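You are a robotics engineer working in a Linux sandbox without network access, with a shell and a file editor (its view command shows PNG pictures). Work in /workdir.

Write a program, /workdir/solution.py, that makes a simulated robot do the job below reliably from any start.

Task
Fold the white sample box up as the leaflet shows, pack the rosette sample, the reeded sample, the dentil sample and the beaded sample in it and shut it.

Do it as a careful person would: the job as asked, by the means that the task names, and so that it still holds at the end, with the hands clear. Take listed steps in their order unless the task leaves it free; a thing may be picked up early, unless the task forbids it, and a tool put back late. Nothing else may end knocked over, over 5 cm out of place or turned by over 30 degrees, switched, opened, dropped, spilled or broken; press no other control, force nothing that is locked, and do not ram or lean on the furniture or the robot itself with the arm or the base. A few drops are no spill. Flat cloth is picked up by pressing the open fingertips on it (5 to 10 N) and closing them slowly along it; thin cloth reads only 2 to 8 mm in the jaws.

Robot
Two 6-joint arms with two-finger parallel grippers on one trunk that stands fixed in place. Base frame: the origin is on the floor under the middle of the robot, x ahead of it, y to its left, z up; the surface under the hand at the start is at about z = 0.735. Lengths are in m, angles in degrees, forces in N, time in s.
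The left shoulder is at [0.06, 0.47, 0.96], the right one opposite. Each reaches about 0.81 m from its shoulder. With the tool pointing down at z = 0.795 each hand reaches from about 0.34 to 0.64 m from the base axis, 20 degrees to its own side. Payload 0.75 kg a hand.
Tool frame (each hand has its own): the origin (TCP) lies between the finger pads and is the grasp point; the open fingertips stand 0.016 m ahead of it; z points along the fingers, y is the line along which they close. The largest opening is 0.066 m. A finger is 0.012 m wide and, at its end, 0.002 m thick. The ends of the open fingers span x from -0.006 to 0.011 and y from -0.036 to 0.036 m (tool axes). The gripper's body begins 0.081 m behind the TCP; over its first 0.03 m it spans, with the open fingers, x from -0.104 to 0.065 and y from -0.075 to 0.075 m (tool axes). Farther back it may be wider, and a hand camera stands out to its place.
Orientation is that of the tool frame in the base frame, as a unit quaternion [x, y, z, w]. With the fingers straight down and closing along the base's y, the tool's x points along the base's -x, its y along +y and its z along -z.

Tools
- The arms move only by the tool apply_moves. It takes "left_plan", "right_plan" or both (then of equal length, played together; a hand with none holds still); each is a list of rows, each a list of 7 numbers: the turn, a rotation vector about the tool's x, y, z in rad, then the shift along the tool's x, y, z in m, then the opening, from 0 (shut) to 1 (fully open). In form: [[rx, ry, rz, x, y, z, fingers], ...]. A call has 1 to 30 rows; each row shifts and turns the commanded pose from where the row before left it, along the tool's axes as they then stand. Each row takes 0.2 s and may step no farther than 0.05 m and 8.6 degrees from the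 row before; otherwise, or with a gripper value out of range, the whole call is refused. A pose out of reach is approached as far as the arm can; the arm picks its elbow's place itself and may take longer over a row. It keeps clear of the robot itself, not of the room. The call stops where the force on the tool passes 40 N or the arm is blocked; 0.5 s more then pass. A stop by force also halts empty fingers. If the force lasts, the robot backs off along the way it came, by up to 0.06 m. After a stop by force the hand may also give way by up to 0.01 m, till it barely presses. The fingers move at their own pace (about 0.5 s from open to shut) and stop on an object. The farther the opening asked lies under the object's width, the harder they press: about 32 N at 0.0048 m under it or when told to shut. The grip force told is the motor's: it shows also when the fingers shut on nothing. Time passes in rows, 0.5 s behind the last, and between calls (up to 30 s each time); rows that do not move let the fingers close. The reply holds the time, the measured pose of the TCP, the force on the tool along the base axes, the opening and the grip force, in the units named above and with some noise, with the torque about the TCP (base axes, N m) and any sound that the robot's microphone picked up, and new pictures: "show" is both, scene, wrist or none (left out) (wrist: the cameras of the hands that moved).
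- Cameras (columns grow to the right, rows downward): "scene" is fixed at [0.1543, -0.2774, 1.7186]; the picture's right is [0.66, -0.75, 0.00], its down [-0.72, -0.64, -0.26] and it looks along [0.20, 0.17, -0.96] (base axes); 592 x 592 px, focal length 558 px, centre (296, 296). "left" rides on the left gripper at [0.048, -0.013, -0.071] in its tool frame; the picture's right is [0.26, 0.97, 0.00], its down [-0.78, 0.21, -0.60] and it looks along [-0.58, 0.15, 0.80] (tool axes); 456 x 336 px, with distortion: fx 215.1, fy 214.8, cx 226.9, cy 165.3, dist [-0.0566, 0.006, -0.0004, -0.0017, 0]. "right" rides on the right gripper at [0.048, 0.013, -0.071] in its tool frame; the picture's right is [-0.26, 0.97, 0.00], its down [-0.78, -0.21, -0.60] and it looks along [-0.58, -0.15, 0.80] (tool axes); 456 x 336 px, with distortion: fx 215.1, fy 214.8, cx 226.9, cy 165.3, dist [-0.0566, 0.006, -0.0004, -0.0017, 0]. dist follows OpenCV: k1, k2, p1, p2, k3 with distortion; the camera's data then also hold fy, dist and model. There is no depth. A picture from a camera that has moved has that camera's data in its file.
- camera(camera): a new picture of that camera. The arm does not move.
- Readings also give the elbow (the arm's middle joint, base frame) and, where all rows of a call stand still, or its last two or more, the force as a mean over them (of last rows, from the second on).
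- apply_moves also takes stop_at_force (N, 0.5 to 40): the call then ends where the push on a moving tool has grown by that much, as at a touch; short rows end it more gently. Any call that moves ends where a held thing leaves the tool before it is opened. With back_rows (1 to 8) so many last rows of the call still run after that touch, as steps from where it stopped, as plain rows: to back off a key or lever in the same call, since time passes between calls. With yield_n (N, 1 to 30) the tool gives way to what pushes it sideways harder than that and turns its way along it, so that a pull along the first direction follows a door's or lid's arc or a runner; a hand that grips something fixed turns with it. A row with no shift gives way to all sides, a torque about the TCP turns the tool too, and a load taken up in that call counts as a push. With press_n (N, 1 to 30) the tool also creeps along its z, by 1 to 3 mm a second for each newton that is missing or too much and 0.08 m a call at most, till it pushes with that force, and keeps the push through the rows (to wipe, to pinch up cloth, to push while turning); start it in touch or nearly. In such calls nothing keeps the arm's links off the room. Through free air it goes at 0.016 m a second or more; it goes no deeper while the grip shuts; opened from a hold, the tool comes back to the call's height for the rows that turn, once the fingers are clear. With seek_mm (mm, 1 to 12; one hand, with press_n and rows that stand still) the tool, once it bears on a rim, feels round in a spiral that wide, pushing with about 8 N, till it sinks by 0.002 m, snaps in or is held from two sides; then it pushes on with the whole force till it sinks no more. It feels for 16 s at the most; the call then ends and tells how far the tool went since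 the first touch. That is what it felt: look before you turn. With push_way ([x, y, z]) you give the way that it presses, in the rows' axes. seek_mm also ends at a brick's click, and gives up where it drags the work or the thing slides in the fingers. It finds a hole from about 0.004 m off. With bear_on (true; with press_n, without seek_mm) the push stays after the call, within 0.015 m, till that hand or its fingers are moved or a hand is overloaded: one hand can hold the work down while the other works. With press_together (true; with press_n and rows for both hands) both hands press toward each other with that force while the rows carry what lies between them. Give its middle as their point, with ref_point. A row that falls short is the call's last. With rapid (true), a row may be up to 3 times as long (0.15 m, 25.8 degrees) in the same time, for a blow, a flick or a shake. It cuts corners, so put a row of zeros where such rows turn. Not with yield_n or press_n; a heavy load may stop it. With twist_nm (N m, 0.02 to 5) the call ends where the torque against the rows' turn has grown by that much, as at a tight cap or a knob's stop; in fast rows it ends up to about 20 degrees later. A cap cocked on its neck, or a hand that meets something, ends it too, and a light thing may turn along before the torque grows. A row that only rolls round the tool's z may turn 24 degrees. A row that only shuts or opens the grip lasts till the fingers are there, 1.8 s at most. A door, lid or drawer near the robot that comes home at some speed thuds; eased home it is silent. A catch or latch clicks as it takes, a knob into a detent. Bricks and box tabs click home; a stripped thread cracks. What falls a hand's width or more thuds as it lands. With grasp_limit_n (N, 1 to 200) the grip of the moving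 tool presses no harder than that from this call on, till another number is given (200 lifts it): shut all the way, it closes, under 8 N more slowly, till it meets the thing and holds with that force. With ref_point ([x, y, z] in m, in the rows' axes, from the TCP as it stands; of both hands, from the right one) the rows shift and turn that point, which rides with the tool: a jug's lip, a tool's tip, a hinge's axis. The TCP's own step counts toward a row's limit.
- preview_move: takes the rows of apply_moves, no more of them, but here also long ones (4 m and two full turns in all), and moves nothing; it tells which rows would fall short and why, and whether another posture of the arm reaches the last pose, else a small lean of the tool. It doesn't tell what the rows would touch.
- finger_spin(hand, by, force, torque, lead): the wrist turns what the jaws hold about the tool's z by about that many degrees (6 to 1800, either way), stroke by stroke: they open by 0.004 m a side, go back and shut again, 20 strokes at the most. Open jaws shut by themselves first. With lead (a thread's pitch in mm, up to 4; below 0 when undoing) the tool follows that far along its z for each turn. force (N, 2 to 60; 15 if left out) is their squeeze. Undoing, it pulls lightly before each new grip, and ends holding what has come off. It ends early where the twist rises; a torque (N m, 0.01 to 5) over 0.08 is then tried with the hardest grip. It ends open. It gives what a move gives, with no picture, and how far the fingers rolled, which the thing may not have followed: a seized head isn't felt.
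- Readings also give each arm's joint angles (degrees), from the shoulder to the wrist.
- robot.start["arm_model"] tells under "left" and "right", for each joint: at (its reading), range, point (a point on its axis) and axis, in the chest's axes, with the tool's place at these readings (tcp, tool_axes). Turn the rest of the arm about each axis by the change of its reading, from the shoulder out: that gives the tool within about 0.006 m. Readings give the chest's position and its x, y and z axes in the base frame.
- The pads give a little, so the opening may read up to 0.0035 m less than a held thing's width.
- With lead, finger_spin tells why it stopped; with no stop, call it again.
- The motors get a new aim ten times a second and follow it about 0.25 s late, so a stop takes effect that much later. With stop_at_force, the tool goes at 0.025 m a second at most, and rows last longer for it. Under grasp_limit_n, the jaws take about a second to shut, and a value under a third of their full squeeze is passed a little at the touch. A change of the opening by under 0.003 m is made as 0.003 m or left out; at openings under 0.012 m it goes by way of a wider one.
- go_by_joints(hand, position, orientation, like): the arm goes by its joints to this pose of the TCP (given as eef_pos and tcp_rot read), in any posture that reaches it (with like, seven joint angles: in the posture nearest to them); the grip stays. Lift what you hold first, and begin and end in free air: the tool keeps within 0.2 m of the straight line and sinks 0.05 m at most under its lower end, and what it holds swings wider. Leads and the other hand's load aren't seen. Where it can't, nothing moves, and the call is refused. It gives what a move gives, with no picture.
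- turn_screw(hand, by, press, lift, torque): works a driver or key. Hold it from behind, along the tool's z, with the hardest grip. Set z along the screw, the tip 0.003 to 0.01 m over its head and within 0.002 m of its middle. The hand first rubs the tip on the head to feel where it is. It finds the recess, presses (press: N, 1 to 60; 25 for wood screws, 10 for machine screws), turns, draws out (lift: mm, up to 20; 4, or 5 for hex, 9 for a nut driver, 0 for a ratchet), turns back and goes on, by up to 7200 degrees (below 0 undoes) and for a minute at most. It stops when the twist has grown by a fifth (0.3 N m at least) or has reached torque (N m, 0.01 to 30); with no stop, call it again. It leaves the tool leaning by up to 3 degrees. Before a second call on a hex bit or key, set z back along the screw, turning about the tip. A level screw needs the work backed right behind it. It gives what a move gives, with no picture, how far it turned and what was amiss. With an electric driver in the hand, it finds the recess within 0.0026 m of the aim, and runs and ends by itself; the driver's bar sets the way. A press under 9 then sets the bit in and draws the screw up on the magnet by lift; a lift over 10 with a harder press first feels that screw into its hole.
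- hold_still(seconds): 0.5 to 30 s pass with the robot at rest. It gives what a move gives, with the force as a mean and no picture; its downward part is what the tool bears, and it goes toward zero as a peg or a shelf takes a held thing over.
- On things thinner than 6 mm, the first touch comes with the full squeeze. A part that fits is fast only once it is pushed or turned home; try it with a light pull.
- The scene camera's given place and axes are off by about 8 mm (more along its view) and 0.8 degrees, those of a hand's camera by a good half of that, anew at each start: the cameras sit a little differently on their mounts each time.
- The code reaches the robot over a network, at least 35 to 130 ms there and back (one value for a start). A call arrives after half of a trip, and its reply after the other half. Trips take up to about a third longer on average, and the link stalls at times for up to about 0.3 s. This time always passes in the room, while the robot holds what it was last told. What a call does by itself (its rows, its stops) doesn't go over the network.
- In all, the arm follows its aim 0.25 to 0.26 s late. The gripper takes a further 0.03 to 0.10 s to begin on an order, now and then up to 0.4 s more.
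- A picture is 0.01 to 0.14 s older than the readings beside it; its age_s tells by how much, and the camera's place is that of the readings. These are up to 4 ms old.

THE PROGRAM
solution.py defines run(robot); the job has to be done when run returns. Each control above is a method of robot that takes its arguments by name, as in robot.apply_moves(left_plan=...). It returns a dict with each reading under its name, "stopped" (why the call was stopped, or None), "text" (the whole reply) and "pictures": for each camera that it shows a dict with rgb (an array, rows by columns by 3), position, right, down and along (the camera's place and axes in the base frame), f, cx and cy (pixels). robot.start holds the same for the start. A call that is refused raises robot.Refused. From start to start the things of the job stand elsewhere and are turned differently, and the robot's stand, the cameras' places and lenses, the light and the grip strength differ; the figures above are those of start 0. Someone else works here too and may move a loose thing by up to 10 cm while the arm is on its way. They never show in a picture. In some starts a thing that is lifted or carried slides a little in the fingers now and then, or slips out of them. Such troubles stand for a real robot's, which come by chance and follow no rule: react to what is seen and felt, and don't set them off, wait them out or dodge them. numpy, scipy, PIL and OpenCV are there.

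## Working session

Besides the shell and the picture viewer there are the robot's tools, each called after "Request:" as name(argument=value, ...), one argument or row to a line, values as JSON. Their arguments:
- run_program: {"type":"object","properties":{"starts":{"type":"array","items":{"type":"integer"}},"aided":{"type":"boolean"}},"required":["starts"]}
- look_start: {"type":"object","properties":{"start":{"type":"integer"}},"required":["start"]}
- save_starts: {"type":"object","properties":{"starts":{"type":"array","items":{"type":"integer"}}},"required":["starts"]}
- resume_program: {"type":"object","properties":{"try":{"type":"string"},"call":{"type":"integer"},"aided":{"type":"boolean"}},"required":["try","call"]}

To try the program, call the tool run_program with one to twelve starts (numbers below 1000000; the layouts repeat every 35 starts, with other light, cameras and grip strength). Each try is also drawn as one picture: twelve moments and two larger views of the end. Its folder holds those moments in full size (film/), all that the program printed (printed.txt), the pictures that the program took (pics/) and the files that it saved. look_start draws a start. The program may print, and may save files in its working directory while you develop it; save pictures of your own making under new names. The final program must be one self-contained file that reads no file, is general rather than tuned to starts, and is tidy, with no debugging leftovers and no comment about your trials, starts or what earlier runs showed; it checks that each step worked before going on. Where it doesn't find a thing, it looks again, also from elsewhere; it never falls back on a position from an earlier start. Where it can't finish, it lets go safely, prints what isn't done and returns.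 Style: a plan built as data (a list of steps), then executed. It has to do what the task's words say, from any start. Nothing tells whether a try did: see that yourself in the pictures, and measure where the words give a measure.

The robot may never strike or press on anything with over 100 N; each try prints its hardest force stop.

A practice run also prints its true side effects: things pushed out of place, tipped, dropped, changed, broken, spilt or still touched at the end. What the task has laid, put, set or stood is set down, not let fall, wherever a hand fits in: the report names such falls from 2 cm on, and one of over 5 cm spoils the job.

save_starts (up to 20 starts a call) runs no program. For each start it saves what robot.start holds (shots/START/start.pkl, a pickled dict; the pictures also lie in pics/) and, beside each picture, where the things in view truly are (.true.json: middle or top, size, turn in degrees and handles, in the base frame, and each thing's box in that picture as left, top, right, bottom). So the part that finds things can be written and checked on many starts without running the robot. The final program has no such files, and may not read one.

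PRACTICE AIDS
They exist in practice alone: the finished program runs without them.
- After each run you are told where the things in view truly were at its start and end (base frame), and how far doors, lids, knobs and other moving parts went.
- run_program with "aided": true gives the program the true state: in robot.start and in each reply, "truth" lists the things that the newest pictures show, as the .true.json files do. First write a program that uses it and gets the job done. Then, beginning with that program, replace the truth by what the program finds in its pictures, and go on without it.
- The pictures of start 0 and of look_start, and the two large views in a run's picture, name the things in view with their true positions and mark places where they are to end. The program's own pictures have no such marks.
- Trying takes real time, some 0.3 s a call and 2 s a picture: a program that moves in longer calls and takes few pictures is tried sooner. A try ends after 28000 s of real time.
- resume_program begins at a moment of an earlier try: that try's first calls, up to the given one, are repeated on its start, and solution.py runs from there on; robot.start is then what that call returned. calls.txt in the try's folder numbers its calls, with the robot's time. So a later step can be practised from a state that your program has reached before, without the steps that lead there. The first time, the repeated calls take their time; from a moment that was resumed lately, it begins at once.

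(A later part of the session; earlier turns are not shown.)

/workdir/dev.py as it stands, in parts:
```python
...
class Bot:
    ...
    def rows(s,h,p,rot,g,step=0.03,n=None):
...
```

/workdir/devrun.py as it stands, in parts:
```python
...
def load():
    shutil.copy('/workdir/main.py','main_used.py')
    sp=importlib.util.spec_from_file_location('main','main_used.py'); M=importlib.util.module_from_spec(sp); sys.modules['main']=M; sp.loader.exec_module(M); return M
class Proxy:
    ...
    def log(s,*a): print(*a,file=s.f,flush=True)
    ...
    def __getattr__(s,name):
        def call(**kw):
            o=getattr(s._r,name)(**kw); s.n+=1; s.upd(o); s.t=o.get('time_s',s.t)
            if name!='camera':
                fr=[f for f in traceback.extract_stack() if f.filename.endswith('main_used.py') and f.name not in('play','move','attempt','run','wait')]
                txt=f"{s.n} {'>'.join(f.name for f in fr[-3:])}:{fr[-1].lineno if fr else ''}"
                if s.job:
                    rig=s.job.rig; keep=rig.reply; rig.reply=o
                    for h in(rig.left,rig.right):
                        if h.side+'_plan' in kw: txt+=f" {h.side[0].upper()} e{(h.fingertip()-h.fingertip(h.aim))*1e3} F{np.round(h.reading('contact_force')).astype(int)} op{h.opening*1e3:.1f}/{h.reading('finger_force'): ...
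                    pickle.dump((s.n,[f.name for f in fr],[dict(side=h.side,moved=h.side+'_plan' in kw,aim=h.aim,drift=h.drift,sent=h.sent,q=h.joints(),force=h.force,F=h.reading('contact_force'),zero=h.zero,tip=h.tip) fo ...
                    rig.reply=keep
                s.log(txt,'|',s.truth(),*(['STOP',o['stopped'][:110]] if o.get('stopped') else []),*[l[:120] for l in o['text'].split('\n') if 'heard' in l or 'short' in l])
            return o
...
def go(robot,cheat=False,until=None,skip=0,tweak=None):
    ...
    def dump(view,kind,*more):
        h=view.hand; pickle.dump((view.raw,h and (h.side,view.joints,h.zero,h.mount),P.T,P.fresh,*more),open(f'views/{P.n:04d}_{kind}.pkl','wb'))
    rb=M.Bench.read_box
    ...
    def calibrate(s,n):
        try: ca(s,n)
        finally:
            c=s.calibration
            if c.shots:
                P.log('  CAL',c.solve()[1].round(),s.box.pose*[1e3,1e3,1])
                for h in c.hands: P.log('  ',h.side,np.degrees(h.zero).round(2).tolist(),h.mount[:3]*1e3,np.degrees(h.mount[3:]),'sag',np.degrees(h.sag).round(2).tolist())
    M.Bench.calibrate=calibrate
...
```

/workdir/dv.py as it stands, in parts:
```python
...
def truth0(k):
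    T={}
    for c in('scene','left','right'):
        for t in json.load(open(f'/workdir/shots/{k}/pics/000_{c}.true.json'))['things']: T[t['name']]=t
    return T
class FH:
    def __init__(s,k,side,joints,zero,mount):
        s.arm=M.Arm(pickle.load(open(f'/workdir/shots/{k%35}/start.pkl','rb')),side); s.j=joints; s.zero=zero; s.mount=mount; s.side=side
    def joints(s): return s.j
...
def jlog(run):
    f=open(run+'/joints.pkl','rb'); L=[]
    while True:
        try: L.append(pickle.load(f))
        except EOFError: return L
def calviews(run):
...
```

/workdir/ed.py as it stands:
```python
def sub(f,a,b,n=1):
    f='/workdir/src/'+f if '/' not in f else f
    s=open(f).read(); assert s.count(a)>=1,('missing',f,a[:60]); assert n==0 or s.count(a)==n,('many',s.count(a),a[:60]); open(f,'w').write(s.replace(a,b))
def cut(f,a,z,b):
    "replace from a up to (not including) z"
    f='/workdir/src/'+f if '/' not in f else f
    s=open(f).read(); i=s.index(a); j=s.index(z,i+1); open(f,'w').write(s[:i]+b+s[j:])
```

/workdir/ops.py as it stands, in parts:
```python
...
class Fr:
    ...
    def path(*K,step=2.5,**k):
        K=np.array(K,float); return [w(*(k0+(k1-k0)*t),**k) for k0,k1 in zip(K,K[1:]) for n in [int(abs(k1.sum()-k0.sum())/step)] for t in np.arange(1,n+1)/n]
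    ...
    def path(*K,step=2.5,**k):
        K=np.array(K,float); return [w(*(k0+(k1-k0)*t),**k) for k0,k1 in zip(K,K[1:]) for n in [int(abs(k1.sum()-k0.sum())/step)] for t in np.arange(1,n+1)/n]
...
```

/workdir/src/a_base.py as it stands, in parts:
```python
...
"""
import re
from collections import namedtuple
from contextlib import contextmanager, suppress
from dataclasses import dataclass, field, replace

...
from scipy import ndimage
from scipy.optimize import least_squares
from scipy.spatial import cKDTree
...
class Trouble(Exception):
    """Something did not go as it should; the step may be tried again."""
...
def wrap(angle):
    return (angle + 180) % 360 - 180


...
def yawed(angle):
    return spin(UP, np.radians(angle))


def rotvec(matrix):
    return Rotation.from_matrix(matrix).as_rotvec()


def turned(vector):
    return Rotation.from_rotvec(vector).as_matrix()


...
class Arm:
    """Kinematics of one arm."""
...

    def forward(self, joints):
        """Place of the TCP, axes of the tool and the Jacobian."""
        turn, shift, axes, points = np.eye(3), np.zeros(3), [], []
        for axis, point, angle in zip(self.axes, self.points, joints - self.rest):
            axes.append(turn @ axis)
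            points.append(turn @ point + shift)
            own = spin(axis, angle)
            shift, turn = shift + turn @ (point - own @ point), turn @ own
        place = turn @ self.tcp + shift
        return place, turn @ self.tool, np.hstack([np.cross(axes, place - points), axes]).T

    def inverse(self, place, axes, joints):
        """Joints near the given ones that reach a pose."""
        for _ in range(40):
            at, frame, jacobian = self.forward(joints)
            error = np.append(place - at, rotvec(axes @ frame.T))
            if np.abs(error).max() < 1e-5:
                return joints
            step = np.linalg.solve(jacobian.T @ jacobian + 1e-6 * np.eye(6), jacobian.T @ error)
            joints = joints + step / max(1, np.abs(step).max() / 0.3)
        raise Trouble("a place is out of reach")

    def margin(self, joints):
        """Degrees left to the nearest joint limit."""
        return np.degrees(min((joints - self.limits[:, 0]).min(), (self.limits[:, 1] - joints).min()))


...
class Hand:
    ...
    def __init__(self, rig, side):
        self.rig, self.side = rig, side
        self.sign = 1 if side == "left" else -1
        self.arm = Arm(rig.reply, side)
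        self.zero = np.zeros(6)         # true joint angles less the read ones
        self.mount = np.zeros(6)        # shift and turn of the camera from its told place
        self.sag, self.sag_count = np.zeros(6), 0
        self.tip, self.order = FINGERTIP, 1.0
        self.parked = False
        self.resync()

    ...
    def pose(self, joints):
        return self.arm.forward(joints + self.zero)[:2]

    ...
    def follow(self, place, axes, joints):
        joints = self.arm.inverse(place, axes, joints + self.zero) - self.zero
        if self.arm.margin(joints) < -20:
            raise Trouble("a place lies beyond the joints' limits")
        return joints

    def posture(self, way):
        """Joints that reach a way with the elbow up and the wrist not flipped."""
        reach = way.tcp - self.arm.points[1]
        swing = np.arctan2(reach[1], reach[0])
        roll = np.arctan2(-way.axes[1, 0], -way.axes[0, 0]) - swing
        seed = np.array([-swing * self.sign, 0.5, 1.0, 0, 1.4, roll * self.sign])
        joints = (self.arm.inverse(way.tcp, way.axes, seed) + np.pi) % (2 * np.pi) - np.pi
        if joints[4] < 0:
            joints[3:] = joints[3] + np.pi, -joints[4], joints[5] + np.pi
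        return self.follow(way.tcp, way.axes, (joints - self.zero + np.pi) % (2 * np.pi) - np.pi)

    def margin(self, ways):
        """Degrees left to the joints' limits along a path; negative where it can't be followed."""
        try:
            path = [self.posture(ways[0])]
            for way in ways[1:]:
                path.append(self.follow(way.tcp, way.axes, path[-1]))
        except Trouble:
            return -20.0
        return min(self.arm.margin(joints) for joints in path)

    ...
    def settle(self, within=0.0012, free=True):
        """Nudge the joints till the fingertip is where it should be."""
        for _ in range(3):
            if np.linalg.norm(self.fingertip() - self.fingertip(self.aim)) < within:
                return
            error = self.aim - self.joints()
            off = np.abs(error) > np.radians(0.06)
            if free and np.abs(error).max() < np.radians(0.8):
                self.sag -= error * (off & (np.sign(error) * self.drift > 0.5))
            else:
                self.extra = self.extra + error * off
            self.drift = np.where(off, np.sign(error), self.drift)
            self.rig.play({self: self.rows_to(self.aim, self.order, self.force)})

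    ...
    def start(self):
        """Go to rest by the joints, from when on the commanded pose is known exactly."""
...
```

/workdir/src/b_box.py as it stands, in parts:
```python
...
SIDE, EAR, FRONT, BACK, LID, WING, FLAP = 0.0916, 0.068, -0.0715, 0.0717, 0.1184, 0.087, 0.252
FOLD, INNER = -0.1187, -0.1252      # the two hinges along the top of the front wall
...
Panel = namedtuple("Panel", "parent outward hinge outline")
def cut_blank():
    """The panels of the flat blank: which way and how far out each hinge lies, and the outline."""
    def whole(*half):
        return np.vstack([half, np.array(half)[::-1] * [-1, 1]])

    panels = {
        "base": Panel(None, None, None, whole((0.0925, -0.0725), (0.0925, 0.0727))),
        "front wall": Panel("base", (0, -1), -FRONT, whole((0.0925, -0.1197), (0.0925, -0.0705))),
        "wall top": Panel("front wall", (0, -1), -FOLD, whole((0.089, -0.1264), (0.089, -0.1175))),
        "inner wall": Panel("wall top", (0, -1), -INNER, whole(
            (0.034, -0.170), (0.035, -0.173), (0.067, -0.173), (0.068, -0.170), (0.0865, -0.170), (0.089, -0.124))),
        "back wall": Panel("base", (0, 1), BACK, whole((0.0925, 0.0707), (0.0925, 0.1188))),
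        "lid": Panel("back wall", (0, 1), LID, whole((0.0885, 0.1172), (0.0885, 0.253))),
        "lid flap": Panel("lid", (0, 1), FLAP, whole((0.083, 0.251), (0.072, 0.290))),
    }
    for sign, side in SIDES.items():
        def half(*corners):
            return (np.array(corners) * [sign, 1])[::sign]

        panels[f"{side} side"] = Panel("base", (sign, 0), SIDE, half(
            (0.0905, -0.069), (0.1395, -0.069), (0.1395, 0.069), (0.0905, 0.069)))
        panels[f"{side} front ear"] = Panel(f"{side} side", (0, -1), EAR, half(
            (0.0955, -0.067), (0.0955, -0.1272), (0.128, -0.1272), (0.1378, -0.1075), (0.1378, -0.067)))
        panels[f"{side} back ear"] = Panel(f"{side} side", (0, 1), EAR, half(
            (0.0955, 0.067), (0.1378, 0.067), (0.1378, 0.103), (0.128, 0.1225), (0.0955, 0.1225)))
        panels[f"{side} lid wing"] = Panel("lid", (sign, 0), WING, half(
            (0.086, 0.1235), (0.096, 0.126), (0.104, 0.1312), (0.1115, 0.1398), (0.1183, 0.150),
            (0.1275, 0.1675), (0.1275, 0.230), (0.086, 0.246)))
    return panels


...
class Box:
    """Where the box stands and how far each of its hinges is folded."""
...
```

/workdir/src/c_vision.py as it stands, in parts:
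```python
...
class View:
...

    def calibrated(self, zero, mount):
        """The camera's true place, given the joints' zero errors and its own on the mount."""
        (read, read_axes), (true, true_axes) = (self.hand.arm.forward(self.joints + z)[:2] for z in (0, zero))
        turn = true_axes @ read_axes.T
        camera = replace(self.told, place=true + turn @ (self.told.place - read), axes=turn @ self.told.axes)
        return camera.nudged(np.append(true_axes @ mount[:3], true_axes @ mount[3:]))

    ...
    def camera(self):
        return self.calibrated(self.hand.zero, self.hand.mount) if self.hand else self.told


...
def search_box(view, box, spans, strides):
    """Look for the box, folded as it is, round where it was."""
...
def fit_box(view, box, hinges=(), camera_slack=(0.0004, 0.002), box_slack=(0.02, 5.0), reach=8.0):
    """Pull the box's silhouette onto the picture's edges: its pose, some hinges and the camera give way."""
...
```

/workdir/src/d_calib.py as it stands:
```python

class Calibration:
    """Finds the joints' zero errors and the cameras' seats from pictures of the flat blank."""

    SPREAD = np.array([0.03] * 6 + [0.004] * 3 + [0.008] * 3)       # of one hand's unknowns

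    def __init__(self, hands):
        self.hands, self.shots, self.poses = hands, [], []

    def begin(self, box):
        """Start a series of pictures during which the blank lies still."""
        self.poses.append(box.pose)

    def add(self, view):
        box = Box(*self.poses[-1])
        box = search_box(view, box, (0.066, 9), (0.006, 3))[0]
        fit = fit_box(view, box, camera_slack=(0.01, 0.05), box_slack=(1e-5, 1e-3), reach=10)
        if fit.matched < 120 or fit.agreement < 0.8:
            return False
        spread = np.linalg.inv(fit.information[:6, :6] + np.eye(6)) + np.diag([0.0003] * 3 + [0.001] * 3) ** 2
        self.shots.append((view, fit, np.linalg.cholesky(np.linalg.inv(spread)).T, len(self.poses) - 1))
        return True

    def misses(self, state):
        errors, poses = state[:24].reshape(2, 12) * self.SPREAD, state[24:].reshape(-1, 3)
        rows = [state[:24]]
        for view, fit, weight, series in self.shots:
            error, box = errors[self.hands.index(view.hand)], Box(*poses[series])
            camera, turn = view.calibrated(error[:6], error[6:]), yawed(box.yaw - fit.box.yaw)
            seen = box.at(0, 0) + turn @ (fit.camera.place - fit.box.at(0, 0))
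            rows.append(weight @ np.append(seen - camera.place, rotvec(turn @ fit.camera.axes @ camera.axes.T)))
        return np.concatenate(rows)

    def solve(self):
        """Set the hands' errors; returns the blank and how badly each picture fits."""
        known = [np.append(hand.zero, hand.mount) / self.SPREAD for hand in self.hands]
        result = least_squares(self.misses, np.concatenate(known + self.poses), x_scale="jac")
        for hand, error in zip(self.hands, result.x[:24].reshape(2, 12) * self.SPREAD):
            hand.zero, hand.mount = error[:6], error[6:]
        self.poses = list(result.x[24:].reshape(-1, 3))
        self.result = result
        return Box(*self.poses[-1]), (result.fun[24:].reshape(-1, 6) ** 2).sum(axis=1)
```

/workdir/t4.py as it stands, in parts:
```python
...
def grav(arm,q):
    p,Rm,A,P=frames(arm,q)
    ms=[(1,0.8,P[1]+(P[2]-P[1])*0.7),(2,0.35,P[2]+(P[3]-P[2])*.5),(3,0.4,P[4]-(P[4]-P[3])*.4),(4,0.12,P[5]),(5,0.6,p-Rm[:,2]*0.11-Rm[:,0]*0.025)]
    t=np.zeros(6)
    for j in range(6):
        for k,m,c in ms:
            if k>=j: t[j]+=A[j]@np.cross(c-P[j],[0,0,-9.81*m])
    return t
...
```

```bash
cd /workdir; cat > /tmp/e.py <<'EOF'
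import sys; sys.path.insert(0,'/workdir')
from ed import *
f='b_box.py'
cut(f,'        "base": Panel(None','    }\n    for sign','''        "base": Panel(None, None, None, whole((0.0917, -0.0725), (0.0917, 0.0727))),
        "front wall": Panel("base", (0, -1), -FRONT, whole((0.0917, -0.1197), (0.0917, -0.0705))),
        "wall top": Panel("front wall", (0, -1), -FOLD, whole((0.0888, -0.1264), (0.0888, -0.1175))),
        "inner wall": Panel("wall top", (0, -1), -INNER, whole(
            (0.0332, -0.1707), (0.0342, -0.1737), (0.067, -0.1737), (0.068, -0.1707), (0.0863, -0.1707),
            (0.0888, -0.124))),
        "back wall": Panel("base", (0, 1), BACK, whole((0.0917, 0.0707), (0.0917, 0.1192))),
        "lid": Panel("back wall", (0, 1), LID, whole((0.0879, 0.1172), (0.0879, 0.253))),
        "lid flap": Panel("lid", (0, 1), FLAP, whole((0.0825, 0.251), (0.0712, 0.2911))),
''')
cut(f,'            (0.0905, -0.069), (0.1395','    return panels','''            (0.0905, -0.069), (0.1388, -0.069), (0.1388, 0.069), (0.0905, 0.069)))
        panels[f"{side} front ear"] = Panel(f"{side} side", (0, -1), EAR, half(
            (0.0949, -0.067), (0.0949, -0.1283), (0.1269, -0.1283), (0.137, -0.108), (0.137, -0.067)))
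        panels[f"{side} back ear"] = Panel(f"{side} side", (0, 1), EAR, half(
            (0.0949, 0.067), (0.137, 0.067), (0.137, 0.103), (0.1269, 0.1231), (0.0949, 0.1231)))
        panels[f"{side} lid wing"] = Panel("lid", (sign, 0), WING, half(
            (0.086, 0.1247), (0.0955, 0.1272), (0.1031, 0.1322), (0.1105, 0.1406), (0.1172, 0.1507),
            (0.1263, 0.1679), (0.1263, 0.2307), (0.086, 0.2462)))
''')
f='a_base.py'
sub(f,'import re\n','import re\n')
sub(f,'from dataclasses import','from copy import copy\nfrom dataclasses import')
sub(f,'''    def forward(self, joints):
        """Place''','''    def corrected(self, error):
        """The arm as it truly is, given its joints' zero errors and the shift and tilt of its foot."""
        true, tilt, foot = copy(self), turned(error[9:12]), self.points[0]
        true.rest, true.axes, true.tool = self.rest - error[:6], self.axes @ tilt.T, tilt @ self.tool
        true.points, true.tcp = ((at - foot) @ tilt.T + foot + error[6:9] for at in (self.points, self.tcp))
        return true

    def forward(self, joints):
        """Place''')
cut(f,'        """Joints near the given ones that reach a pose."""','    def margin(self, joints)','''        """Joints near the given ones that reach a pose, or come close to it at the end of the reach."""
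        weights = np.array([1, 1, 1, 0.15, 0.15, 0.15])
        for _ in range(30):
            at, frame, jacobian = self.forward(joints)
            error, jacobian = np.append(place - at, rotvec(axes @ frame.T)) * weights, jacobian * weights[:, None]
            miss = np.linalg.norm(error)
            if miss < 1e-5:
                break
            step = np.linalg.solve(jacobian.T @ jacobian + (0.2 * miss + 1e-8) * np.eye(6), jacobian.T @ error)
            joints = joints + step
        if miss > 0.03:
            raise Trouble("a place is out of reach")
        return joints

''')
sub(f,'''        self.arm = Arm(rig.reply, side)
        self.zero = np.zeros(6)         # true joint angles less the read ones
        self.mount = np.zeros(6)        # shift and turn of the camera from its told place
''','''        self.arm = self.true = Arm(rig.reply, side)         # as it is read, and as it is
        self.mount = np.zeros(6)                            # shift and turn of the camera from its told place
''')
sub(f,'self.arm.forward(joints + self.zero)[:2]','self.true.forward(joints)[:2]')
sub(f,'joints = self.arm.inverse(place, axes, joints + self.zero) - self.zero','joints = self.true.inverse(place, axes, joints)')
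sub(f,'joints = (self.arm.inverse(way.tcp, way.axes, seed) + np.pi) % (2 * np.pi) - np.pi','joints = np.radians(wrap(np.degrees(self.true.inverse(way.tcp, way.axes, seed))))')
sub(f,'(joints - self.zero + np.pi) % (2 * np.pi) - np.pi)','np.radians(wrap(np.degrees(joints))))')
sub(f,'''        return min(self.arm.margin(joints) for joints in path)''','''        return min(self.arm.margin(joints) - 2000 * np.linalg.norm(self.pose(joints)[0] - way.tcp)
                   for joints, way in zip(path, ways))''')
f='c_vision.py'
cut(f,'    def calibrated(self, zero, mount):','        turn = true_axes @','''    def calibrated(self, true_arm, mount):
        """The camera's true place, given the true arm and the camera's own error on its mount."""
        (read, read_axes), (true, true_axes) = (arm.forward(self.joints)[:2] for arm in (self.hand.arm, true_arm))
''')
sub(f,'self.calibrated(self.hand.zero, self.hand.mount)','self.calibrated(self.hand.true, self.hand.mount)')
open('/workdir/src/d_calib.py','w').write('''

class Calibration:
    """Finds the errors of the arms and the cameras' seats from pictures of the flat blank."""

    # How large a hand's unknowns may be: joint zeros, shift and tilt of the foot, the same of the camera.
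    SPREAD = np.repeat([0.03, 0.03, 0.003, 0.007, 0.004, 0.007], 3)

    def __init__(self, hands):
        self.hands, self.errors, self.shots, self.poses = hands, np.zeros(36), [], []

    def begin(self, box):
        """Start a series of pictures during which the blank lies still."""
        self.poses.append(box.pose)

    def add(self, view):
        box = Box(*self.poses[-1])
        box = search_box(view, box, (0.066, 9), (0.006, 3))[0]
        fit = fit_box(view, box, camera_slack=(0.01, 0.05), box_slack=(1e-5, 1e-3), reach=10)
        if fit.matched < 100 or fit.agreement < 0.8:
            return False
        spread = np.linalg.inv(4 * fit.information[:6, :6] + np.eye(6)) + np.diag([0.0003] * 3 + [0.0006] * 3) ** 2
        self.shots.append((view, fit, np.linalg.cholesky(np.linalg.inv(spread)).T, len(self.poses) - 1))
        return True

    def unpack(self, state):
        """The true arm and the camera's error for each hand, and the blank's pose in each series."""
        errors = state[:36].reshape(2, 18) * self.SPREAD
        return ({hand: (hand.arm.corrected(error), error[12:]) for hand, error in zip(self.hands, errors)},
                state[36:].reshape(-1, 3))

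    def misses(self, state):
        (arms, poses), rows = self.unpack(state), [state[:36]]
        for view, fit, weight, series in self.shots:
            camera, box = view.calibrated(*arms[view.hand]), Box(*poses[series])
            turn = yawed(box.yaw - fit.box.yaw)
            seen = box.at(0, 0) + turn @ (fit.camera.place - fit.box.at(0, 0))
            rows.append(weight @ np.append(seen - camera.place, rotvec(turn @ fit.camera.axes @ camera.axes.T)))
        return np.concatenate(rows)

    def solve(self):
        """Set the hands' errors; returns the blank and how badly each picture fits."""
        state = np.concatenate([self.errors, *self.poses])
        for _ in range(3):
            miss = self.misses(state)
            if _ == 0:
                jacobian = np.column_stack([self.misses(state + step) - miss for step in np.eye(len(state)) * 1e-5]) / 1e-5
            state = state - np.linalg.lstsq(jacobian, miss, rcond=None)[0]
        arms, poses = self.unpack(state)
        for hand in self.hands:
            hand.true, hand.mount = arms[hand]
        self.errors, self.poses = state[:36], list(poses)
        return Box(*poses[-1]), (self.misses(state)[36:].reshape(-1, 6) ** 2).sum(axis=1)
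''')
sub('d_calib.py','''        for _ in range(3):
            miss = self.misses(state)
            if _ == 0:
                jacobian = np.column_stack([self.misses(state + step) - miss for step in np.eye(len(state)) * 1e-5]) / 1e-5
            state = state - np.linalg.lstsq(jacobian, miss, rcond=None)[0]
''','''        jacobian = approx_fprime(state, self.misses, 1e-5)
        for _ in range(4):
            state = state - np.linalg.lstsq(jacobian, self.misses(state), rcond=None)[0]
''')
sub('a_base.py','import least_squares','import approx_fprime')
sub('./dv.py',"def __init__(s,k,side,joints,zero,mount):","def __init__(s,k,side,joints,true,mount):")
sub('./dv.py',"s.zero=zero;","s.true=s.arm.corrected(np.r_[true,np.zeros(6)]) if isinstance(true,np.ndarray) else true;")
sub('./devrun.py',"zero=h.zero,","")
sub('./devrun.py',"view.joints,h.zero,h.mount","view.joints,h.true,h.mount")
sub('./devrun.py',"for h in c.hands: P.log('  ',h.side,np.degrees(h.zero).round(2).tolist(),","for h,e in zip(c.hands,c.errors.reshape(2,18)*c.SPREAD): P.log('  ',h.side,np.degrees(e[:6]),'foot',e[6:9]*1e3,np.degrees(e[9:11]),'cam',")
EOF
python3 /tmp/e.py; sh build.sh; cat > t3.py <<'EOF'
from dv import *
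RUNS={'runs/037_start8':[(.413,.265,-42)]*3,'runs/037_start3':[(.4515,.097,-20),(.316,-.007,-89)],'runs/037_start6':[(.2875,.1615,-77),(.323,-.003,-86)]}
for run,poses in RUNS.items():
    rig,S=calviews(run); cal=M.Calibration([rig.left,rig.right]); t0=time.time()
    for s,p in zip(S,poses):
        cal.begin(M.Box(*p))
        for v in s:
            if cal.add(v): b,chi=cal.solve()
    print(run,[len(s) for s in S],len(cal.shots),'t',round(time.time()-t0),chi.round().astype(int).tolist()); print(' boxerr',((np.array(cal.poses)-poses[:len(cal.poses)])*[1e3,1e3,1]).round(1).tolist())
    for h,e in zip(cal.hands,cal.errors.reshape(2,18)*cal.SPREAD): print('  ',np.degrees(e[:6]).round(1),(e[6:9]*1e3).round(1),np.degrees(e[9:12]).round(1),(e[12:15]*1e3).round(1))
    Z={'left':[],'right':[]}
    for n,fr,hs in jlog(run):
        for h,d in zip(cal.hands,hs):
            if d['moved'] and fr[-1]=='press' and d['force'][2]<-4:
                p,a=h.pose(d['q']); Z[h.side].append(round(((p+a@d['tip'])[2]-.738)*1e3,1))
    print('   press z',{k:np.array(v).tolist() for k,v in Z.items()})
    pickle.dump([(h.true,h.mount) for h in cal.hands],open(f'/tmp/cal_{run[-1]}.pkl','wb'))
EOF
OMP_NUM_THREADS=1 python3 t3.py
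```

```text
runs/037_start8 [18] 18 t 8 [3, 1, 0, 7, 0, 1, 1, 1, 1, 1, 1, 1, 1, 1, 0, 1, 1, 1]
 boxerr [[7.1, 11.4, 1.5]]
   [ 0.2 -0.4 -0.1 -4.4 -0.5  5.3] [0.  0.  0.9] [ 0.5  0.6 -0. ] [ 3.6 -1.9 -4.2]
   [-0. -0.  0. -0. -0.  0.] [0. 0. 0.] [0. 0. 0.] [0. 0. 0.]
   press z {'left': [], 'right': []}
runs/037_start3 [12, 12] 22 t 15 [2, 2, 2, 1, 1, 1, 1, 1, 0, 1, 1, 1, 1, 2, 1, 1, 1, 0, 1, 1, 1, 1]
 boxerr [[3.7, -3.0, -0.9], [3.3, -4.4, -0.7]]
   [ 0.5 -0.3 -0.3 -0.  -1.8 -1.6] [-0.2  1.  -0. ] [ 0.1  0.4 -0. ] [-2.   3.5  4.5]
   [-0.6  0.2 -0.5  0.5  0.8 -0.1] [ 0.2 -1.  -1.2] [ 0.  -0.1 -0. ] [ 1.6  6.1 -9.5]
   press z {'left': [0.9, 0.6, 1.0, 0.1, 0.7, 0.9, 0.7, 0.6], 'right': [1.1, 0.6, 0.6, 0.1, 0.2]}
runs/037_start6 [12, 12] 23 t 12 [5, 3, 2, 4, 2, 16, 1, 1, 2, 2, 2, 1, 3, 3, 2, 2, 1, 1, 5, 2, 1, 1, 1]
 boxerr [[-5.0, 2.3, -0.2], [-5.0, -0.8, 0.0]]
   [ 0.2 -0.1 -0.1 -0.7  1.6  0. ] [-0.2  1.   0. ] [ 0.1  0.1 -0. ] [-4.2  6.   3. ]
   [-0.8 -0.5 -0.5  2.7  2.  -0. ] [ 0.2 -1.  -1.1] [ 0.2  0.8 -0. ] [ 0.8 -3.6  0.5]
   press z {'left': [0.0, 0.1], 'right': [0.4, -0.0]}
```

```bash
cd /workdir; cat > t8.py <<'EOF'
from t4 import *
for run in ['runs/037_start3','runs/037_start6','runs/037_start8']:
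    k=int(run.split('start')[1]); st=pickle.load(open(f'shots/{k}/start.pkl','rb')); L=jlog(run)
    for i,side in enumerate(('left','right')):
        arm=M.Arm(st,side); X=[]
        for n,fr,hs in L:
            d=hs[i]
            if d['moved'] and fr[-1]=='travel' and n<392:
                cmd=arm.inverse(*d['sent'],d['q']); X.append((np.degrees(d['q']-cmd),d['drift'],grav(arm,d['q']),np.degrees(d['q']-d['aim']),n))
        if len(X)<15: continue
        E,Dr,G,A,N=(np.array(a) for a in zip(*X)); print(run[-1],side,len(E),'aim err sd',A.std(0).round(2))
        for j in range(6):
            out=f'   J{j+1}'
            for F in(np.c_[Dr[:,j]*0+1,Dr[:,j]],np.c_[Dr[:,j]*0+1,Dr[:,j],G[:,j]],np.c_[Dr[:,j]*0+1,Dr[:,j],G[:,j],np.abs(G[:,j])*Dr[:,j]]):
                w=np.ones(len(E))
                for it in range(8): t=np.linalg.lstsq(F*w[:,None],E[:,j]*w,rcond=None)[0]; r=E[:,j]-F@t; w=1/np.sqrt(1+(r/.1)**2)
                out+=f' | {t.round(2)} sd{r.std():.2f} mad{1.48*np.median(np.abs(r)):.2f}'
            print(out,'G',G[:,j].min().round(1),G[:,j].max().round(1))
EOF
python3 t8.py
```

```text
3 left 58 aim err sd [0.2  0.41 0.41 0.31 0.33 0.35]
   J1 | [-0.06 -0.12] sd0.19 mad0.15 | [-0.06 -0.12  0.  ] sd0.19 mad0.15 | [-0.06 -0.12  0.    0.  ] sd0.19 mad0.15 G 0.0 0.0
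   J2 | [ 1.15 -0.9 ] sd0.23 mad0.21 | [-0.04 -1.17  0.22] sd0.19 mad0.16 | [ 0.34 -0.58  0.16 -0.09] sd0.17 mad0.15 G 3.3 8.8
   J3 | [ 0.31 -0.52] sd0.27 mad0.24 | [-0.5  -0.57  0.25] sd0.27 mad0.22 | [ 0.13  0.15  0.07 -0.22] sd0.26 mad0.22 G 1.9 3.5
   J4 | [-0.06 -0.22] sd0.25 mad0.19 | [-0.   -0.1   0.76] sd0.22 mad0.14 | [ 0.01 -0.06  0.75 -0.19] sd0.21 mad0.13 G -0.4 0.3
   J5 | [-0.13 -0.35] sd0.28 mad0.26 | [-0.08 -0.34 -0.87] sd0.29 mad0.21 | [-0.07 -0.32 -0.91 -0.25] sd0.29 mad0.22 G -0.3 0.3
   J6 | [-0.16 -0.13] sd0.30 mad0.24 | [-0.18 -0.13  0.21] sd0.30 mad0.24 | [-0.15 -0.21  0.75  2.62] sd0.30 mad0.25 G -0.1 0.1
3 right 54 aim err sd [0.55 0.8  1.47 0.6  0.73 8.15]
   J1 | [ 0.2  -0.16] sd0.54 mad0.15 | [ 0.2  -0.16  0.  ] sd0.54 mad0.15 | [ 0.2  -0.16  0.    0.  ] sd0.54 mad0.15 G 0.0 0.0
   J2 | [ 1.09 -0.79] sd0.76 mad0.33 | [-0.47 -1.08  0.26] sd0.62 mad0.25 | [-0.39 -0.78  0.26 -0.05] sd0.61 mad0.22 G 4.1 9.3
   J3 | [ 0.34 -0.53] sd1.42 mad0.31 | [ 0.69 -0.52 -0.12] sd1.43 mad0.28 | [ 0.6  -0.77 -0.09  0.08] sd1.43 mad0.29 G 1.8 3.6
   J4 | [-0.22 -0.19] sd0.51 mad0.18 | [-0.16 -0.17  0.61] sd0.51 mad0.20 | [-0.15 -0.15  0.64 -0.08] sd0.51 mad0.19 G -0.4 0.4
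   J5 | [ 0.03 -0.34] sd0.61 mad0.30 | [ 0.02 -0.32  0.27] sd0.62 mad0.30 | [ 0.03 -0.4   0.18  0.84] sd0.61 mad0.26 G -0.3 0.3
   J6 | [ 0.13 -0.25] sd8.10 mad0.24 | [ 0.15 -0.26 -0.71] sd8.09 mad0.22 | [ 0.16 -0.32 -1.04  1.26] sd8.08 mad0.24 G -0.1 0.1
6 left 33 aim err sd [ 2.87  1.2   1.9   2.75  1.11 18.22]
   J1 | [ 0.01 -0.13] sd2.91 mad0.15 | [ 0.01 -0.13  0.  ] sd2.91 mad0.15 | [ 0.01 -0.13  0.    0.  ] sd2.91 mad0.15 G 0.0 0.0
   J2 | [ 1.05 -1.02] sd1.20 mad0.32 | [-0.01 -1.2   0.17] sd1.22 mad0.28 | [ 0.44 -0.4   0.12 -0.12] sd1.19 mad0.25 G 1.3 9.1
   J3 | [ 0.64 -0.65] sd1.86 mad0.32 | [ 0.11 -0.68  0.17] sd1.85 mad0.29 | [-0.31 -1.3   0.3   0.19] sd1.85 mad0.27 G 2.3 3.7
   J4 | [-0.06 -0.27] sd2.74 mad0.27 | [ 0.08 -0.16  0.94] sd2.75 mad0.17 | [ 0.1  -0.09  0.95 -0.39] sd2.76 mad0.18 G -0.4 0.3
   J5 | [-0.19 -0.26] sd1.12 mad0.24 | [-0.2  -0.25  0.6 ] sd1.11 mad0.24 | [-0.24 -0.35  0.54  0.38] sd1.09 mad0.24 G -0.4 0.3
   J6 | [ 0.02 -0.32] sd18.19 mad0.26 | [-0.05 -0.36 -2.98] sd18.20 mad0.41 | [ 0.03 -0.29  0.04 -0.41] sd18.19 mad0.25 G -0.1 0.1
6 right 24 aim err sd [0.57 0.59 0.59 1.05 0.53 3.09]
   J1 | [ 0.06 -0.19] sd0.55 mad0.07 | [ 0.06 -0.19  0.  ] sd0.55 mad0.07 | [ 0.06 -0.19  0.    0.  ] sd0.55 mad0.07 G 0.0 0.0
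   J2 | [ 1.21 -0.99] sd0.55 mad0.50 | [-0.58 -1.27  0.27] sd0.33 mad0.23 | [ 0.13 -0.42  0.19 -0.12] sd0.25 mad0.14 G 3.4 9.3
   J3 | [ 0.48 -0.49] sd0.57 mad0.16 | [ 0.43 -0.49  0.02] sd0.57 mad0.16 | [ 0.9  -1.29 -0.13  0.25] sd0.58 mad0.12 G 2.9 3.8
   J4 | [-0.19 -0.3 ] sd0.97 mad0.23 | [-0.13 -0.23  0.51] sd0.93 mad0.16 | [-0.11 -0.2   0.58 -0.13] sd0.92 mad0.16 G -0.4 0.4
   J5 | [ 0.09 -0.22] sd0.53 mad0.20 | [-0.01 -0.22  0.53] sd0.53 mad0.24 | [-0.02 -0.29  0.82  0.56] sd0.53 mad0.20 G -0.2 0.4
   J6 | [-0.02 -0.3 ] sd3.13 mad0.13 | [-0.02 -0.31  0.62] sd3.14 mad0.12 | [-0.02 -0.3   0.66 -0.28] sd3.14 mad0.12 G -0.1 0.1
8 left 26 aim err sd [ 1.3   1.18  0.97  0.28  0.88 42.78]
   J1 | [ 0.02 -0.12] sd1.32 mad0.17 | [ 0.02 -0.12  0.  ] sd1.32 mad0.17 | [ 0.02 -0.12  0.    0.  ] sd1.32 mad0.17 G 0.0 0.0
   J2 | [ 1.03 -1.02] sd1.20 mad0.40 | [ 0.44 -1.03  0.09] sd1.23 mad0.35 | [-0.05 -1.51  0.18  0.09] sd1.25 mad0.48 G 0.7 8.4
   J3 | [ 0.57 -0.56] sd0.90 mad0.33 | [ 2.36 -0.47 -0.53] sd0.91 mad0.34 | [ 0.73 -2.22 -0.04  0.53] sd0.92 mad0.29 G 2.7 3.8
   J4 | [-0.04 -0.14] sd0.29 mad0.20 | [-0.   -0.15  0.44] sd0.30 mad0.16 | [-0.01 -0.09  0.32 -0.8 ] sd0.26 mad0.14 G -0.4 0.4
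   J5 | [-0.33 -0.39] sd0.85 mad0.43 | [-0.36 -0.46  0.82] sd0.85 mad0.40 | [-0.35 -0.5   0.84  0.26] sd0.85 mad0.39 G -0.3 0.3
   J6 | [-0.03 -0.34] sd42.75 mad0.27 | [-0.06 -0.35 -4.55] sd42.77 mad0.27 | [-0.07 -0.23 -1.04 -6.62] sd42.77 mad0.16 G -0.1 0.1
```

```bash
cd /workdir; cat > t9.py <<'EOF'
from t4 import *
X=[]
for run in ['runs/037_start3','runs/037_start6','runs/037_start8']:
    k=int(run.split('start')[1]); st=pickle.load(open(f'shots/{k}/start.pkl','rb')); L=jlog(run)
    for i,side in enumerate(('left','right')):
        arm=M.Arm(st,side)
        for n,fr,hs in L:
            d=hs[i]
            if d['moved'] and fr[-1]=='travel' and np.degrees(np.abs(d['q']-d['aim'])).max()>1.6 and n<392: print(k,side,n,fr[-3:-1],np.degrees(d['aim']).round(),np.degrees(d['q']-d['aim']).round(1))
print(np.degrees(arm.limits).round().tolist(),np.degrees(arm.rest).round(1),arm.points,arm.axes)
EOF
python3 t9.py; grep -h "short\|reach" runs/037_start*/log.txt | cut -c1-230 | head
```

```text
3 right 24 ['calibrate', 'picture'] [ 66.  41.  68. -31.  62. -11.] [-0.   2.  -0.7  0.5  0.3 -0.6]
3 right 27 ['calibrate', 'picture'] [  65.   57.   35.  -28.   75. -111.] [-0.  -0.8  2.  -0.1 -0.6  0.7]
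3 right 141 ['calibrate', 'picture'] [ 31.  19.  76.  32.  69. 158.] [ -3.7  -3.6   9.9   2.3  -3.3 -56.5]
3 right 145 ['calibrate', 'picture'] [ 52.  60.  28.  24. 109.  56.] [-0.8 -0.9  1.2  0.7 -1.6  2.9]
3 right 149 ['calibrate', 'picture'] [  63.   45.   51.   -0.   83. -162.] [-1.1  2.3 -3.   2.8  2.6 20.2]
6 left 7 ['calibrate', 'picture'] [ -2.  10.  95.  36.  77. 169.] [ 16.    3.3   1.4 -15.6  -5.4 -79.7]
6 left 11 ['calibrate', 'picture'] [-20. -16. 135.  34.  75. -76.] [ 3.1  4.5 -7.6  0.2  0.2 47.2]
6 left 21 ['calibrate', 'picture'] [ 40.  63.  21. -13. 115. -99.] [ 4.4 -2.8  7.3  2.1 -3.1 48.8]
6 left 97 ['calibrate', 'picture'] [ 49.  59.  31.  24. 108.   8.] [-0.  -0.7  1.7 -0.2 -0.8 -0.6]
6 left 170 ['recover', 'park'] [ 32.  -2. 116.   1.  65.  32.] [-0.6 -1.8  0.6  0.7 -0.9 -0.6]
6 right 35 ['calibrate', 'picture'] [ 88.  46.  34. -34.  96.  -8.] [-2.7  0.1  0.1  5.  -1.9 13.1]
6 right 116 ['calibrate', 'picture'] [ 48.  60.  23.  -3.  95. -43.] [ 0.  -0.5  1.8  0.1 -1.1  0. ]
6 right 119 ['calibrate', 'picture'] [ 68.  50.  51. -33.  67. 165.] [-0.9  1.3 -1.   1.6  0.8 -7.3]
8 left 16 ['calibrate', 'picture'] [  18.   46.   20.    4.  115. -167.] [-0.  -0.2  1.7 -0.2 -1.   0.1]
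8 left 19 ['calibrate', 'picture'] [ 28.  45.  21.   4. 115. 157.] [  -3.4    0.3    0.    -0.1   -0.1 -124. ]
8 left 33 ['calibrate', 'picture'] [  18.   45.   20.    4.  115. -168.] [  3.5   1.6  -1.3  -0.2   0.9 124.6]
8 left 34 ['calibrate', 'picture'] [  18.   45.   20.    4.  115. -168.] [ 0.   1.2  2.1 -0.2 -1.1  0.3]
8 left 43 ['calibrate', 'picture'] [ 75. -32. 145. -28.  64.  83.] [ -2.    4.   -2.3  -0.9  -3.2 -27.2]
8 left 57 ['calibrate', 'picture'] [  18.   45.   20.    4.  115. -168.] [  3.3   0.7   1.4  -0.1  -0.3 124.1]
8 left 67 ['calibrate', 'picture'] [ 74. -32. 145. -28.  64.  83.] [ -1.9   3.7  -2.6  -0.6  -2.8 -26.8]
[[-175.0, 175.0], [-104.0, 70.0], [2.0, 178.0], [-175.0, 175.0], [-105.0, 126.0], [-175.0, 175.0]] [41.5 11.3 84.   0.  85.3 41.4] [[ 0.06  -0.47   0.912]
 [ 0.06  -0.47   0.96 ]
 [ 0.148 -0.393  1.243]
 [ 0.297 -0.261  1.224]
 [ 0.371 -0.194  1.215]
 [ 0.37  -0.195  1.11 ]] [[ 0.     0.     1.   ]
 [-0.663  0.749  0.   ]
 [-0.663  0.749  0.   ]
 [ 0.746  0.66  -0.092]
 [-0.663  0.749  0.001]
 [-0.008 -0.006 -1.   ]]
396 roll_front>stage>press:332 L e[ 1.6 -1.5  0.8] F[-6 11 24] op0.0/0 | @=0.341,-0.009,0 left hand out of reach, approached as far as the arm can: row 6 (row 6: the arm would meet the robot's body; short by 0.
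```

```bash
cd /workdir; cat > t8.py <<'EOF'
from t4 import *
X=[];hid=0
def G2(arm,q,mh=9,me=13,c=(-.02,0,-.12)):
    _,a,J=arm.forward(q); t=J.T@np.r_[-M.UP,np.cross(a@c,-M.UP)]*mh; t[1]+=me*.306*np.sin(q[1]+np.radians(11.2)); return t
for run in sys.argv[1:]:
    k=int(run.split('start')[1]); st=pickle.load(open(f'shots/{k%35}/start.pkl','rb')); L=jlog(run)
    for i,side in enumerate(('left','right')):
        arm=M.Arm(st,side); n0=len(X)
        for (n,fr,hs),nx in zip(L,L[1:]):
            d=hs[i]
            if d['moved'] and fr[-1] in('travel','settle','grip','press','approach') and d['force'][2]==0 and np.degrees(np.abs(d['q']-d['aim'])).max()<2.5 and not(nx[1]==fr and fr[-1]=='travel' and np.all(nx[2][i]['aim']==d['aim'])):
                cmd=arm.inverse(*d['sent'],d['q']); X.append((np.degrees(d['q']-cmd),d['drift'],grav(arm,d['q']),G2(arm,d['q']),hid,fr[-1]=='settle',fr[-1]=='travel',arm.forward(d['q'])[2][:3],np.degrees(d['q']-d['aim'])))
        hid+=len(X)>n0
E,Dr,G,Gs,H,S,T,J,A=(np.array(a) for a in zip(*X)); O=np.eye(hid)[H]; print(len(E),S.sum(),T.sum())
tip=lambda R,m:(np.sqrt((np.einsum('nij,nj->ni',J[m],np.radians(R[m]))**2).mean(0))*1e3).round(2)
print('now: travel',tip(A,T),'settle',tip(A,S),'slow',tip(A,~S&~T))
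for name,GG in(('const',G*0),('grav',G),('simple',Gs)):
    R=np.zeros_like(E); print(name)
    for j in range(6):
        F=np.c_[Dr[:,j]*~S,np.abs(GG[:,j])*Dr[:,j]*~S,GG[:,j],Dr[:,j]*S,np.abs(GG[:,j])*Dr[:,j]*S,O]; w=np.ones(len(E))
        for it in range(8): t=np.linalg.lstsq(F*w[:,None],E[:,j]*w,rcond=None)[0]; r=E[:,j]-F@t; w=1/np.sqrt(1+(r/.15)**2)
        R[:,j]=r; print(f'   J{j+1}',t[:5].round(3),'const',t[5:].round(2),f'sd{r[~S].std():.2f} settle sd{r[S].std():.2f}')
    print('  travel',tip(R,T),'settle',tip(R,S),'slow',tip(R,~S&~T))
EOF
python3 t8.py runs/037_start{3,6,8}
```

```text
266 53 182
now: travel [1.52 1.33 4.09] settle [1.13 1.14 1.69] slow [1.34 1.37 2.33]
const
   J1 [-0.132  0.    -0.    -0.131  0.   ] const [-0.04  0.2   0.03  0.06  0.02] sd0.20 settle sd0.12
   J2 [-0.905  0.    -0.    -1.27   0.   ] const [1.29 1.16 0.99 1.11 0.95] sd0.47 settle sd0.34
   J3 [-0.48  0.    0.   -0.45 -0.  ] const [0.19 0.31 0.53 0.47 0.6 ] sd0.45 settle sd0.22
   J4 [-0.191  0.    -0.    -0.161 -0.   ] const [-0.   -0.2   0.   -0.18 -0.01] sd0.34 settle sd0.91
   J5 [-0.308  0.    -0.    -0.218  0.   ] const [-0.11  0.05 -0.16  0.04 -0.25] sd0.36 settle sd0.38
   J6 [-0.231  0.    -0.    -0.216  0.   ] const [-0.25  0.16 -0.03  0.02 -0.09] sd0.40 settle sd0.79
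  travel [1.12 1.06 3.39] settle [1.74 2.35 3.19] slow [1.01 1.58 2.5 ]
grav
   J1 [-0.132  0.    -0.    -0.131  0.   ] const [-0.04  0.2   0.03  0.06  0.02] sd0.20 settle sd0.12
   J2 [-0.664 -0.072  0.183 -0.77  -0.051] const [0.25 0.03 0.01 0.08 0.  ] sd0.36 settle sd0.31
   J3 [-0.892  0.127  0.086 -0.195 -0.099] const [-0.09  0.04  0.27  0.21  0.3 ] sd0.46 settle sd0.22
   J4 [-0.089 -0.267  0.73  -0.278  2.269] const [ 0.04 -0.13  0.07 -0.1   0.02] sd0.32 settle sd0.95
   J5 [-0.35   0.512  0.55  -0.02  -1.008] const [-0.17  0.07 -0.18 -0.   -0.17] sd0.35 settle sd0.38
   J6 [-0.23   0.046 -0.205 -0.143 -2.343] const [-0.23  0.17 -0.03  0.02 -0.1 ] sd0.40 settle sd0.78
  travel [1.15 0.99 2.31] settle [1.5  2.34 2.98] slow [1.05 1.65 2.41]
simple
   J1 [-0.132  0.    -0.    -0.131  0.   ] const [-0.04  0.2   0.03  0.06  0.02] sd0.20 settle sd0.12
   J2 [-0.749 -0.064  0.166 -0.649 -0.068] const [0.41 0.18 0.17 0.25 0.15] sd0.36 settle sd0.31
   J3 [-0.913  0.172  0.057  0.163 -0.292] const [0.03 0.16 0.38 0.33 0.43] sd0.46 settle sd0.23
   J4 [-0.092 -0.233  0.653 -0.3    2.188] const [ 0.03 -0.13  0.07 -0.1   0.02] sd0.32 settle sd0.95
   J5 [-0.353  0.458  0.479 -0.015 -0.906] const [-0.17  0.06 -0.18 -0.   -0.17] sd0.36 settle sd0.38
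   J6 [-0.23   0.038 -0.168 -0.143 -1.916] const [-0.23  0.17 -0.03  0.02 -0.1 ] sd0.40 settle sd0.78
  travel [1.15 1.   2.37] settle [1.62 2.45 3.12] slow [1.08 1.7  2.43]
```

```bash
cd /workdir; awk '$1>=366 && $1<=393' runs/037_start3/log.txt | grep -v SEE | cut -c1-200; grep -n "def roll" -A42 ops.py | cut -c1-220; ls runs/037_start3/film
```

```text
366 roll_front>stage>press:332 L e[ 2.2 -0.6  1. ] F[-4  6 22] op0.0/0 | @=0.341,-0.010,0
367 view_of>picture>travel:317 R e[ 1.1 -2.4  1.2] F[-12  -6  -2] op65.8/0 | 
368 look>view_of>picture:834 | @=0.342,-0.010,0
370 roll_front>approach>travel:317 R e[ 3.1 -1.5  1.9] F[-7 -4  7] op0.0/24 | 
371 roll_front>approach:323 R e[ 3.5 -0.   1.8] F[-8 -4  7] op0.0/24 | 
372 roll_front>approach>settle:298 R e[ 0.3  0.4 -0.3] F[-8 -4  6] op0.0/24 | 
373 roll_front:1191 R e[ 0.6 -1.8 -0.1] F[-8 -7  7] op0.0/24 | iw=15
374 roll_front:1194 R e[ 1.3 -0.7  1.4] F[-4 -8 -5] op0.0/24 | fw=5 wt=8 iw=31 @=0.342,-0.009,0
375 roll_front:1194 R e[ 1.3 -1.1  1.8] F[ 0 -6 -1] op0.0/24 | fw=28 wt=12 iw=36
376 roll_front:1194 R e[-0.5 -1.8 -3.1] F[-7 -9  6] op24.4/0 | fw=76 wt=6 iw=23 rfe=88
377 roll_front:1194 R e[ 0.3 -1.7 -0.8] F[ -9 -11  13] op39.2/1 | lfe=130 fw=98 ls=74 wt=10 iw=26 rfe=139 rs=77
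378 roll_front:1194 R e[ 1.9 -2.8  1.8] F[-10 -13  12] op42.3/0 | lfe=155 fw=110 ls=64 wt=45 iw=27 rfe=155 rs=64
379 roll_front:1194 R e[ 2.   7.4 11.3] F[-7 -2 12] op31.4/4 | lfe=160 fw=115 ls=55 wt=56 rfe=160 rs=55
380 roll_front:1194 R e[ 2.6  9.1 14.1] F[-1  8 18] op21.0/4 | lfe=171 fw=109 ls=62 wt=105 iw=19 rfe=171 rs=62 @=0.342,-0.010,0
381 roll_front:1198 R e[2.3 6.1 9.9] F[-6 -5 11] op26.6/1 | fw=108 iw=20
382 roll_front:1200 R e[ 2.8 10.  16.5] F[-6 -3 22] op26.9/5 | 
383 roll_front:1201 R e[ 3.4  6.7 19.8] F[ 2  8 14] op16.5/25 | lfe=167 fw=91 ls=65 wt=133 iw=12 rfe=167 rs=65
384 roll_front:1203 | fw=90 wt=134 @=0.343,-0.010,0
385 recover>let_go:1005 R e[ 4.9  4.3 17.8] F[0 2 5] op28.6/0 | lfe=162 fw=80 wt=121 iw=21 rfe=162
386 recover>let_go:1006 R e[ 3.2 -1.   1.4] F[ 7  9 -4] op27.7/0 | lfe=158 fw=73 ls=66 wt=120 iw=24 rfe=158 rs=66
387 recover>park>travel:317 R e[1.2 0.9 3.9] F[10  7  1] op66.1/0 | lfe=105 fw=64 ls=68 wt=76 iw=17 rfe=105 rs=68 @=0.343,-0.010,1
388 park>travel>lift:343 L e[ 0.7 -0.2 -2.6] F[-2  3 -8] op0.0/0 | lfe=104 rfe=104 @=0.341,-0.008,0
389 recover>park>travel:317 L e[ 0.4 -0.8  2.3] F[11 -8 -2] op66.1/0 | 
390 recover>park>travel:317 L e[ 0.  -0.3  2.4] F[12 -7 -1] op66.1/0 | 
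391 view_of>picture>travel:317 L e[-0.3  0.4  1.3] F[-15  10  -3] op66.1/0 | 
392 look>view_of>picture:834 | 
108:def roll(b,H,u=.0,r=.030,lam=45):
109-    f=Fr(b); toward=f.yaw-90; s=facing(toward,lam)[1]; A=lambda l:facing(toward,l)[0]
110-    X=lambda p:f(u,-.0715+p[0],p[1])
111-    def w(a0,curl,F=0):
112-        U,p2=chain(a0,curl,r); l=lam; op=0
113-        if p2>72+lam: U=chain(a0,curl,.045)[0]-(.045-r)*d2(72+lam)
114-        U=U+.002*d2(l+180)*np.clip(p2/90,0,1); U[1]=max(U[1],.004)
115-        if p2<70:
116-            n=d2(270-a0); Lw=np.array([0,.0015])+.024*d2(180-a0)+.0015*n
117-            l=min(lam,np.degrees(np.arctan2(*(U-Lw)[::-1]))); l=max(0,l)
118-            op=min((U-Lw)@n/(d2(l)@n),(70-p2)*.001)
119-        x=W(X(U),A(l),op,-s,F=-F*(f.R@np.r_[0,d2(p2+90)]),n=1); x.l=l; x.op=op; return x
120-    E=chain(0,18,.045)[0]; S=X([E[0]-.012,.004])
121-    H.travel(W(S+up(.03),A(lam)),grasp_limit_n=30); H.go(W(S+up(.003),A(lam)),step=.008,free=True); H.settle(.0015); H.rep('start')
122-    K=np.array([(0,18),(12,30),(30,50),(55,80),(70,98),(90,105),(90,135),(90,160),(90,178)])
123-    H.go(W(X([E[0]+.005,.004]),A(lam),n=4)); H.rep('under')
124-    for i,(k0,k1) in enumerate(zip(K,K[1:])):
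125-        ws=[w(*(k0+(k1-k0)*t),F=2) for t in np.arange(1,13)/12]; H.go(*ws); H.rep('%s l%.0f op%.3f'%(k1,ws[-1].l,ws[-1].op))
126-    x=w(90,180); x.g=0; x.n=3; H.go(x); H.rep('squeeze'); b.wait(4); H.rep('held')
127-    P=X([.00325,.022]); H.go(W(P,A(0),.03,n=3),W(P+up(.05),A(0),.03,n=3)); H.rep('free')
128-
129-def lidpt(a,c,r,d=0):
130-    "point (v,z) at r along the lid and d off its inner face"
131-    return np.array([.0717,.0015])+.0467*d2(a)+r*d2(a+c)+d*d2(a+c+90)
132-def prelift(b,H,u=0,top=52,wait=6):
133-    f=Fr(b); to=f.yaw+90
134-    def w(t,op=0,back=0,n=1):
135-        lean=27-t; P=lidpt(t*.8,t*.2,.1336)+(.024+back)*d2(90-lean); return W(f(u,*P),facing(to,lean)[0],op,n=n)
136-    H.travel(w(0,.035,.04,None),grasp_limit_n=10); H.go(w(0,.035,n=3),free=True); H.settle(.0015); H.go(w(0)); H.rep('grip')
137-    for tt in np.array_split(np.arange(3,top+1,2.5),2): H.go(*[w(t) for t in tt]); H.rep('%.0f'%tt[-1])
138-    b.wait(wait); H.go(*[w(t) for t in np.arange(top,17,-5)]); H.rep('down')
139-    H.go(w(20,.02,n=1)); H.go(w(20,.02,.04,n=3)); H.rep('free')
140-def lidsweep(b,H,f,K,r=.115,u=0,step=4,F=1.5):
141-    "K: (back wall, lid, lean)"
142-    def w(a,c,l,off=0):
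143-        back=108-l; U=lidpt(a,c,r,-.0035)
144-        if a+c<back: U=lidpt(a,c,.135,-.0035)-(.135-r)*d2(back)
145-        return W(f(u,*(U-off*d2(a+c+90))),facing(f.yaw+90,l)[0],F=F*(off==0)*(f.R@np.r_[0,d2(a+c+90)]),n=1)
146-    K=np.array(K,float)
147-    for k0,k1 in zip(K,K[1:]):
148-        n=int(max(2,abs(k1[:2].sum()-k0[:2].sum())/step)); H.go(*[w(*(k0+(k1-k0)*t)) for t in np.arange(1,n+1)/n]); H.rep(str(k1))
149-    return w
150-def lidstart(b,H,f,a,c,l,r=.115):
00_0s.png
01_43s.png
02_82s.png
03_115s.png
04_163s.png
05_229s.png
06_325s.png
07_449s.png
08_629s.png
09_735s.png
10_859s.png
11_976s.png
```

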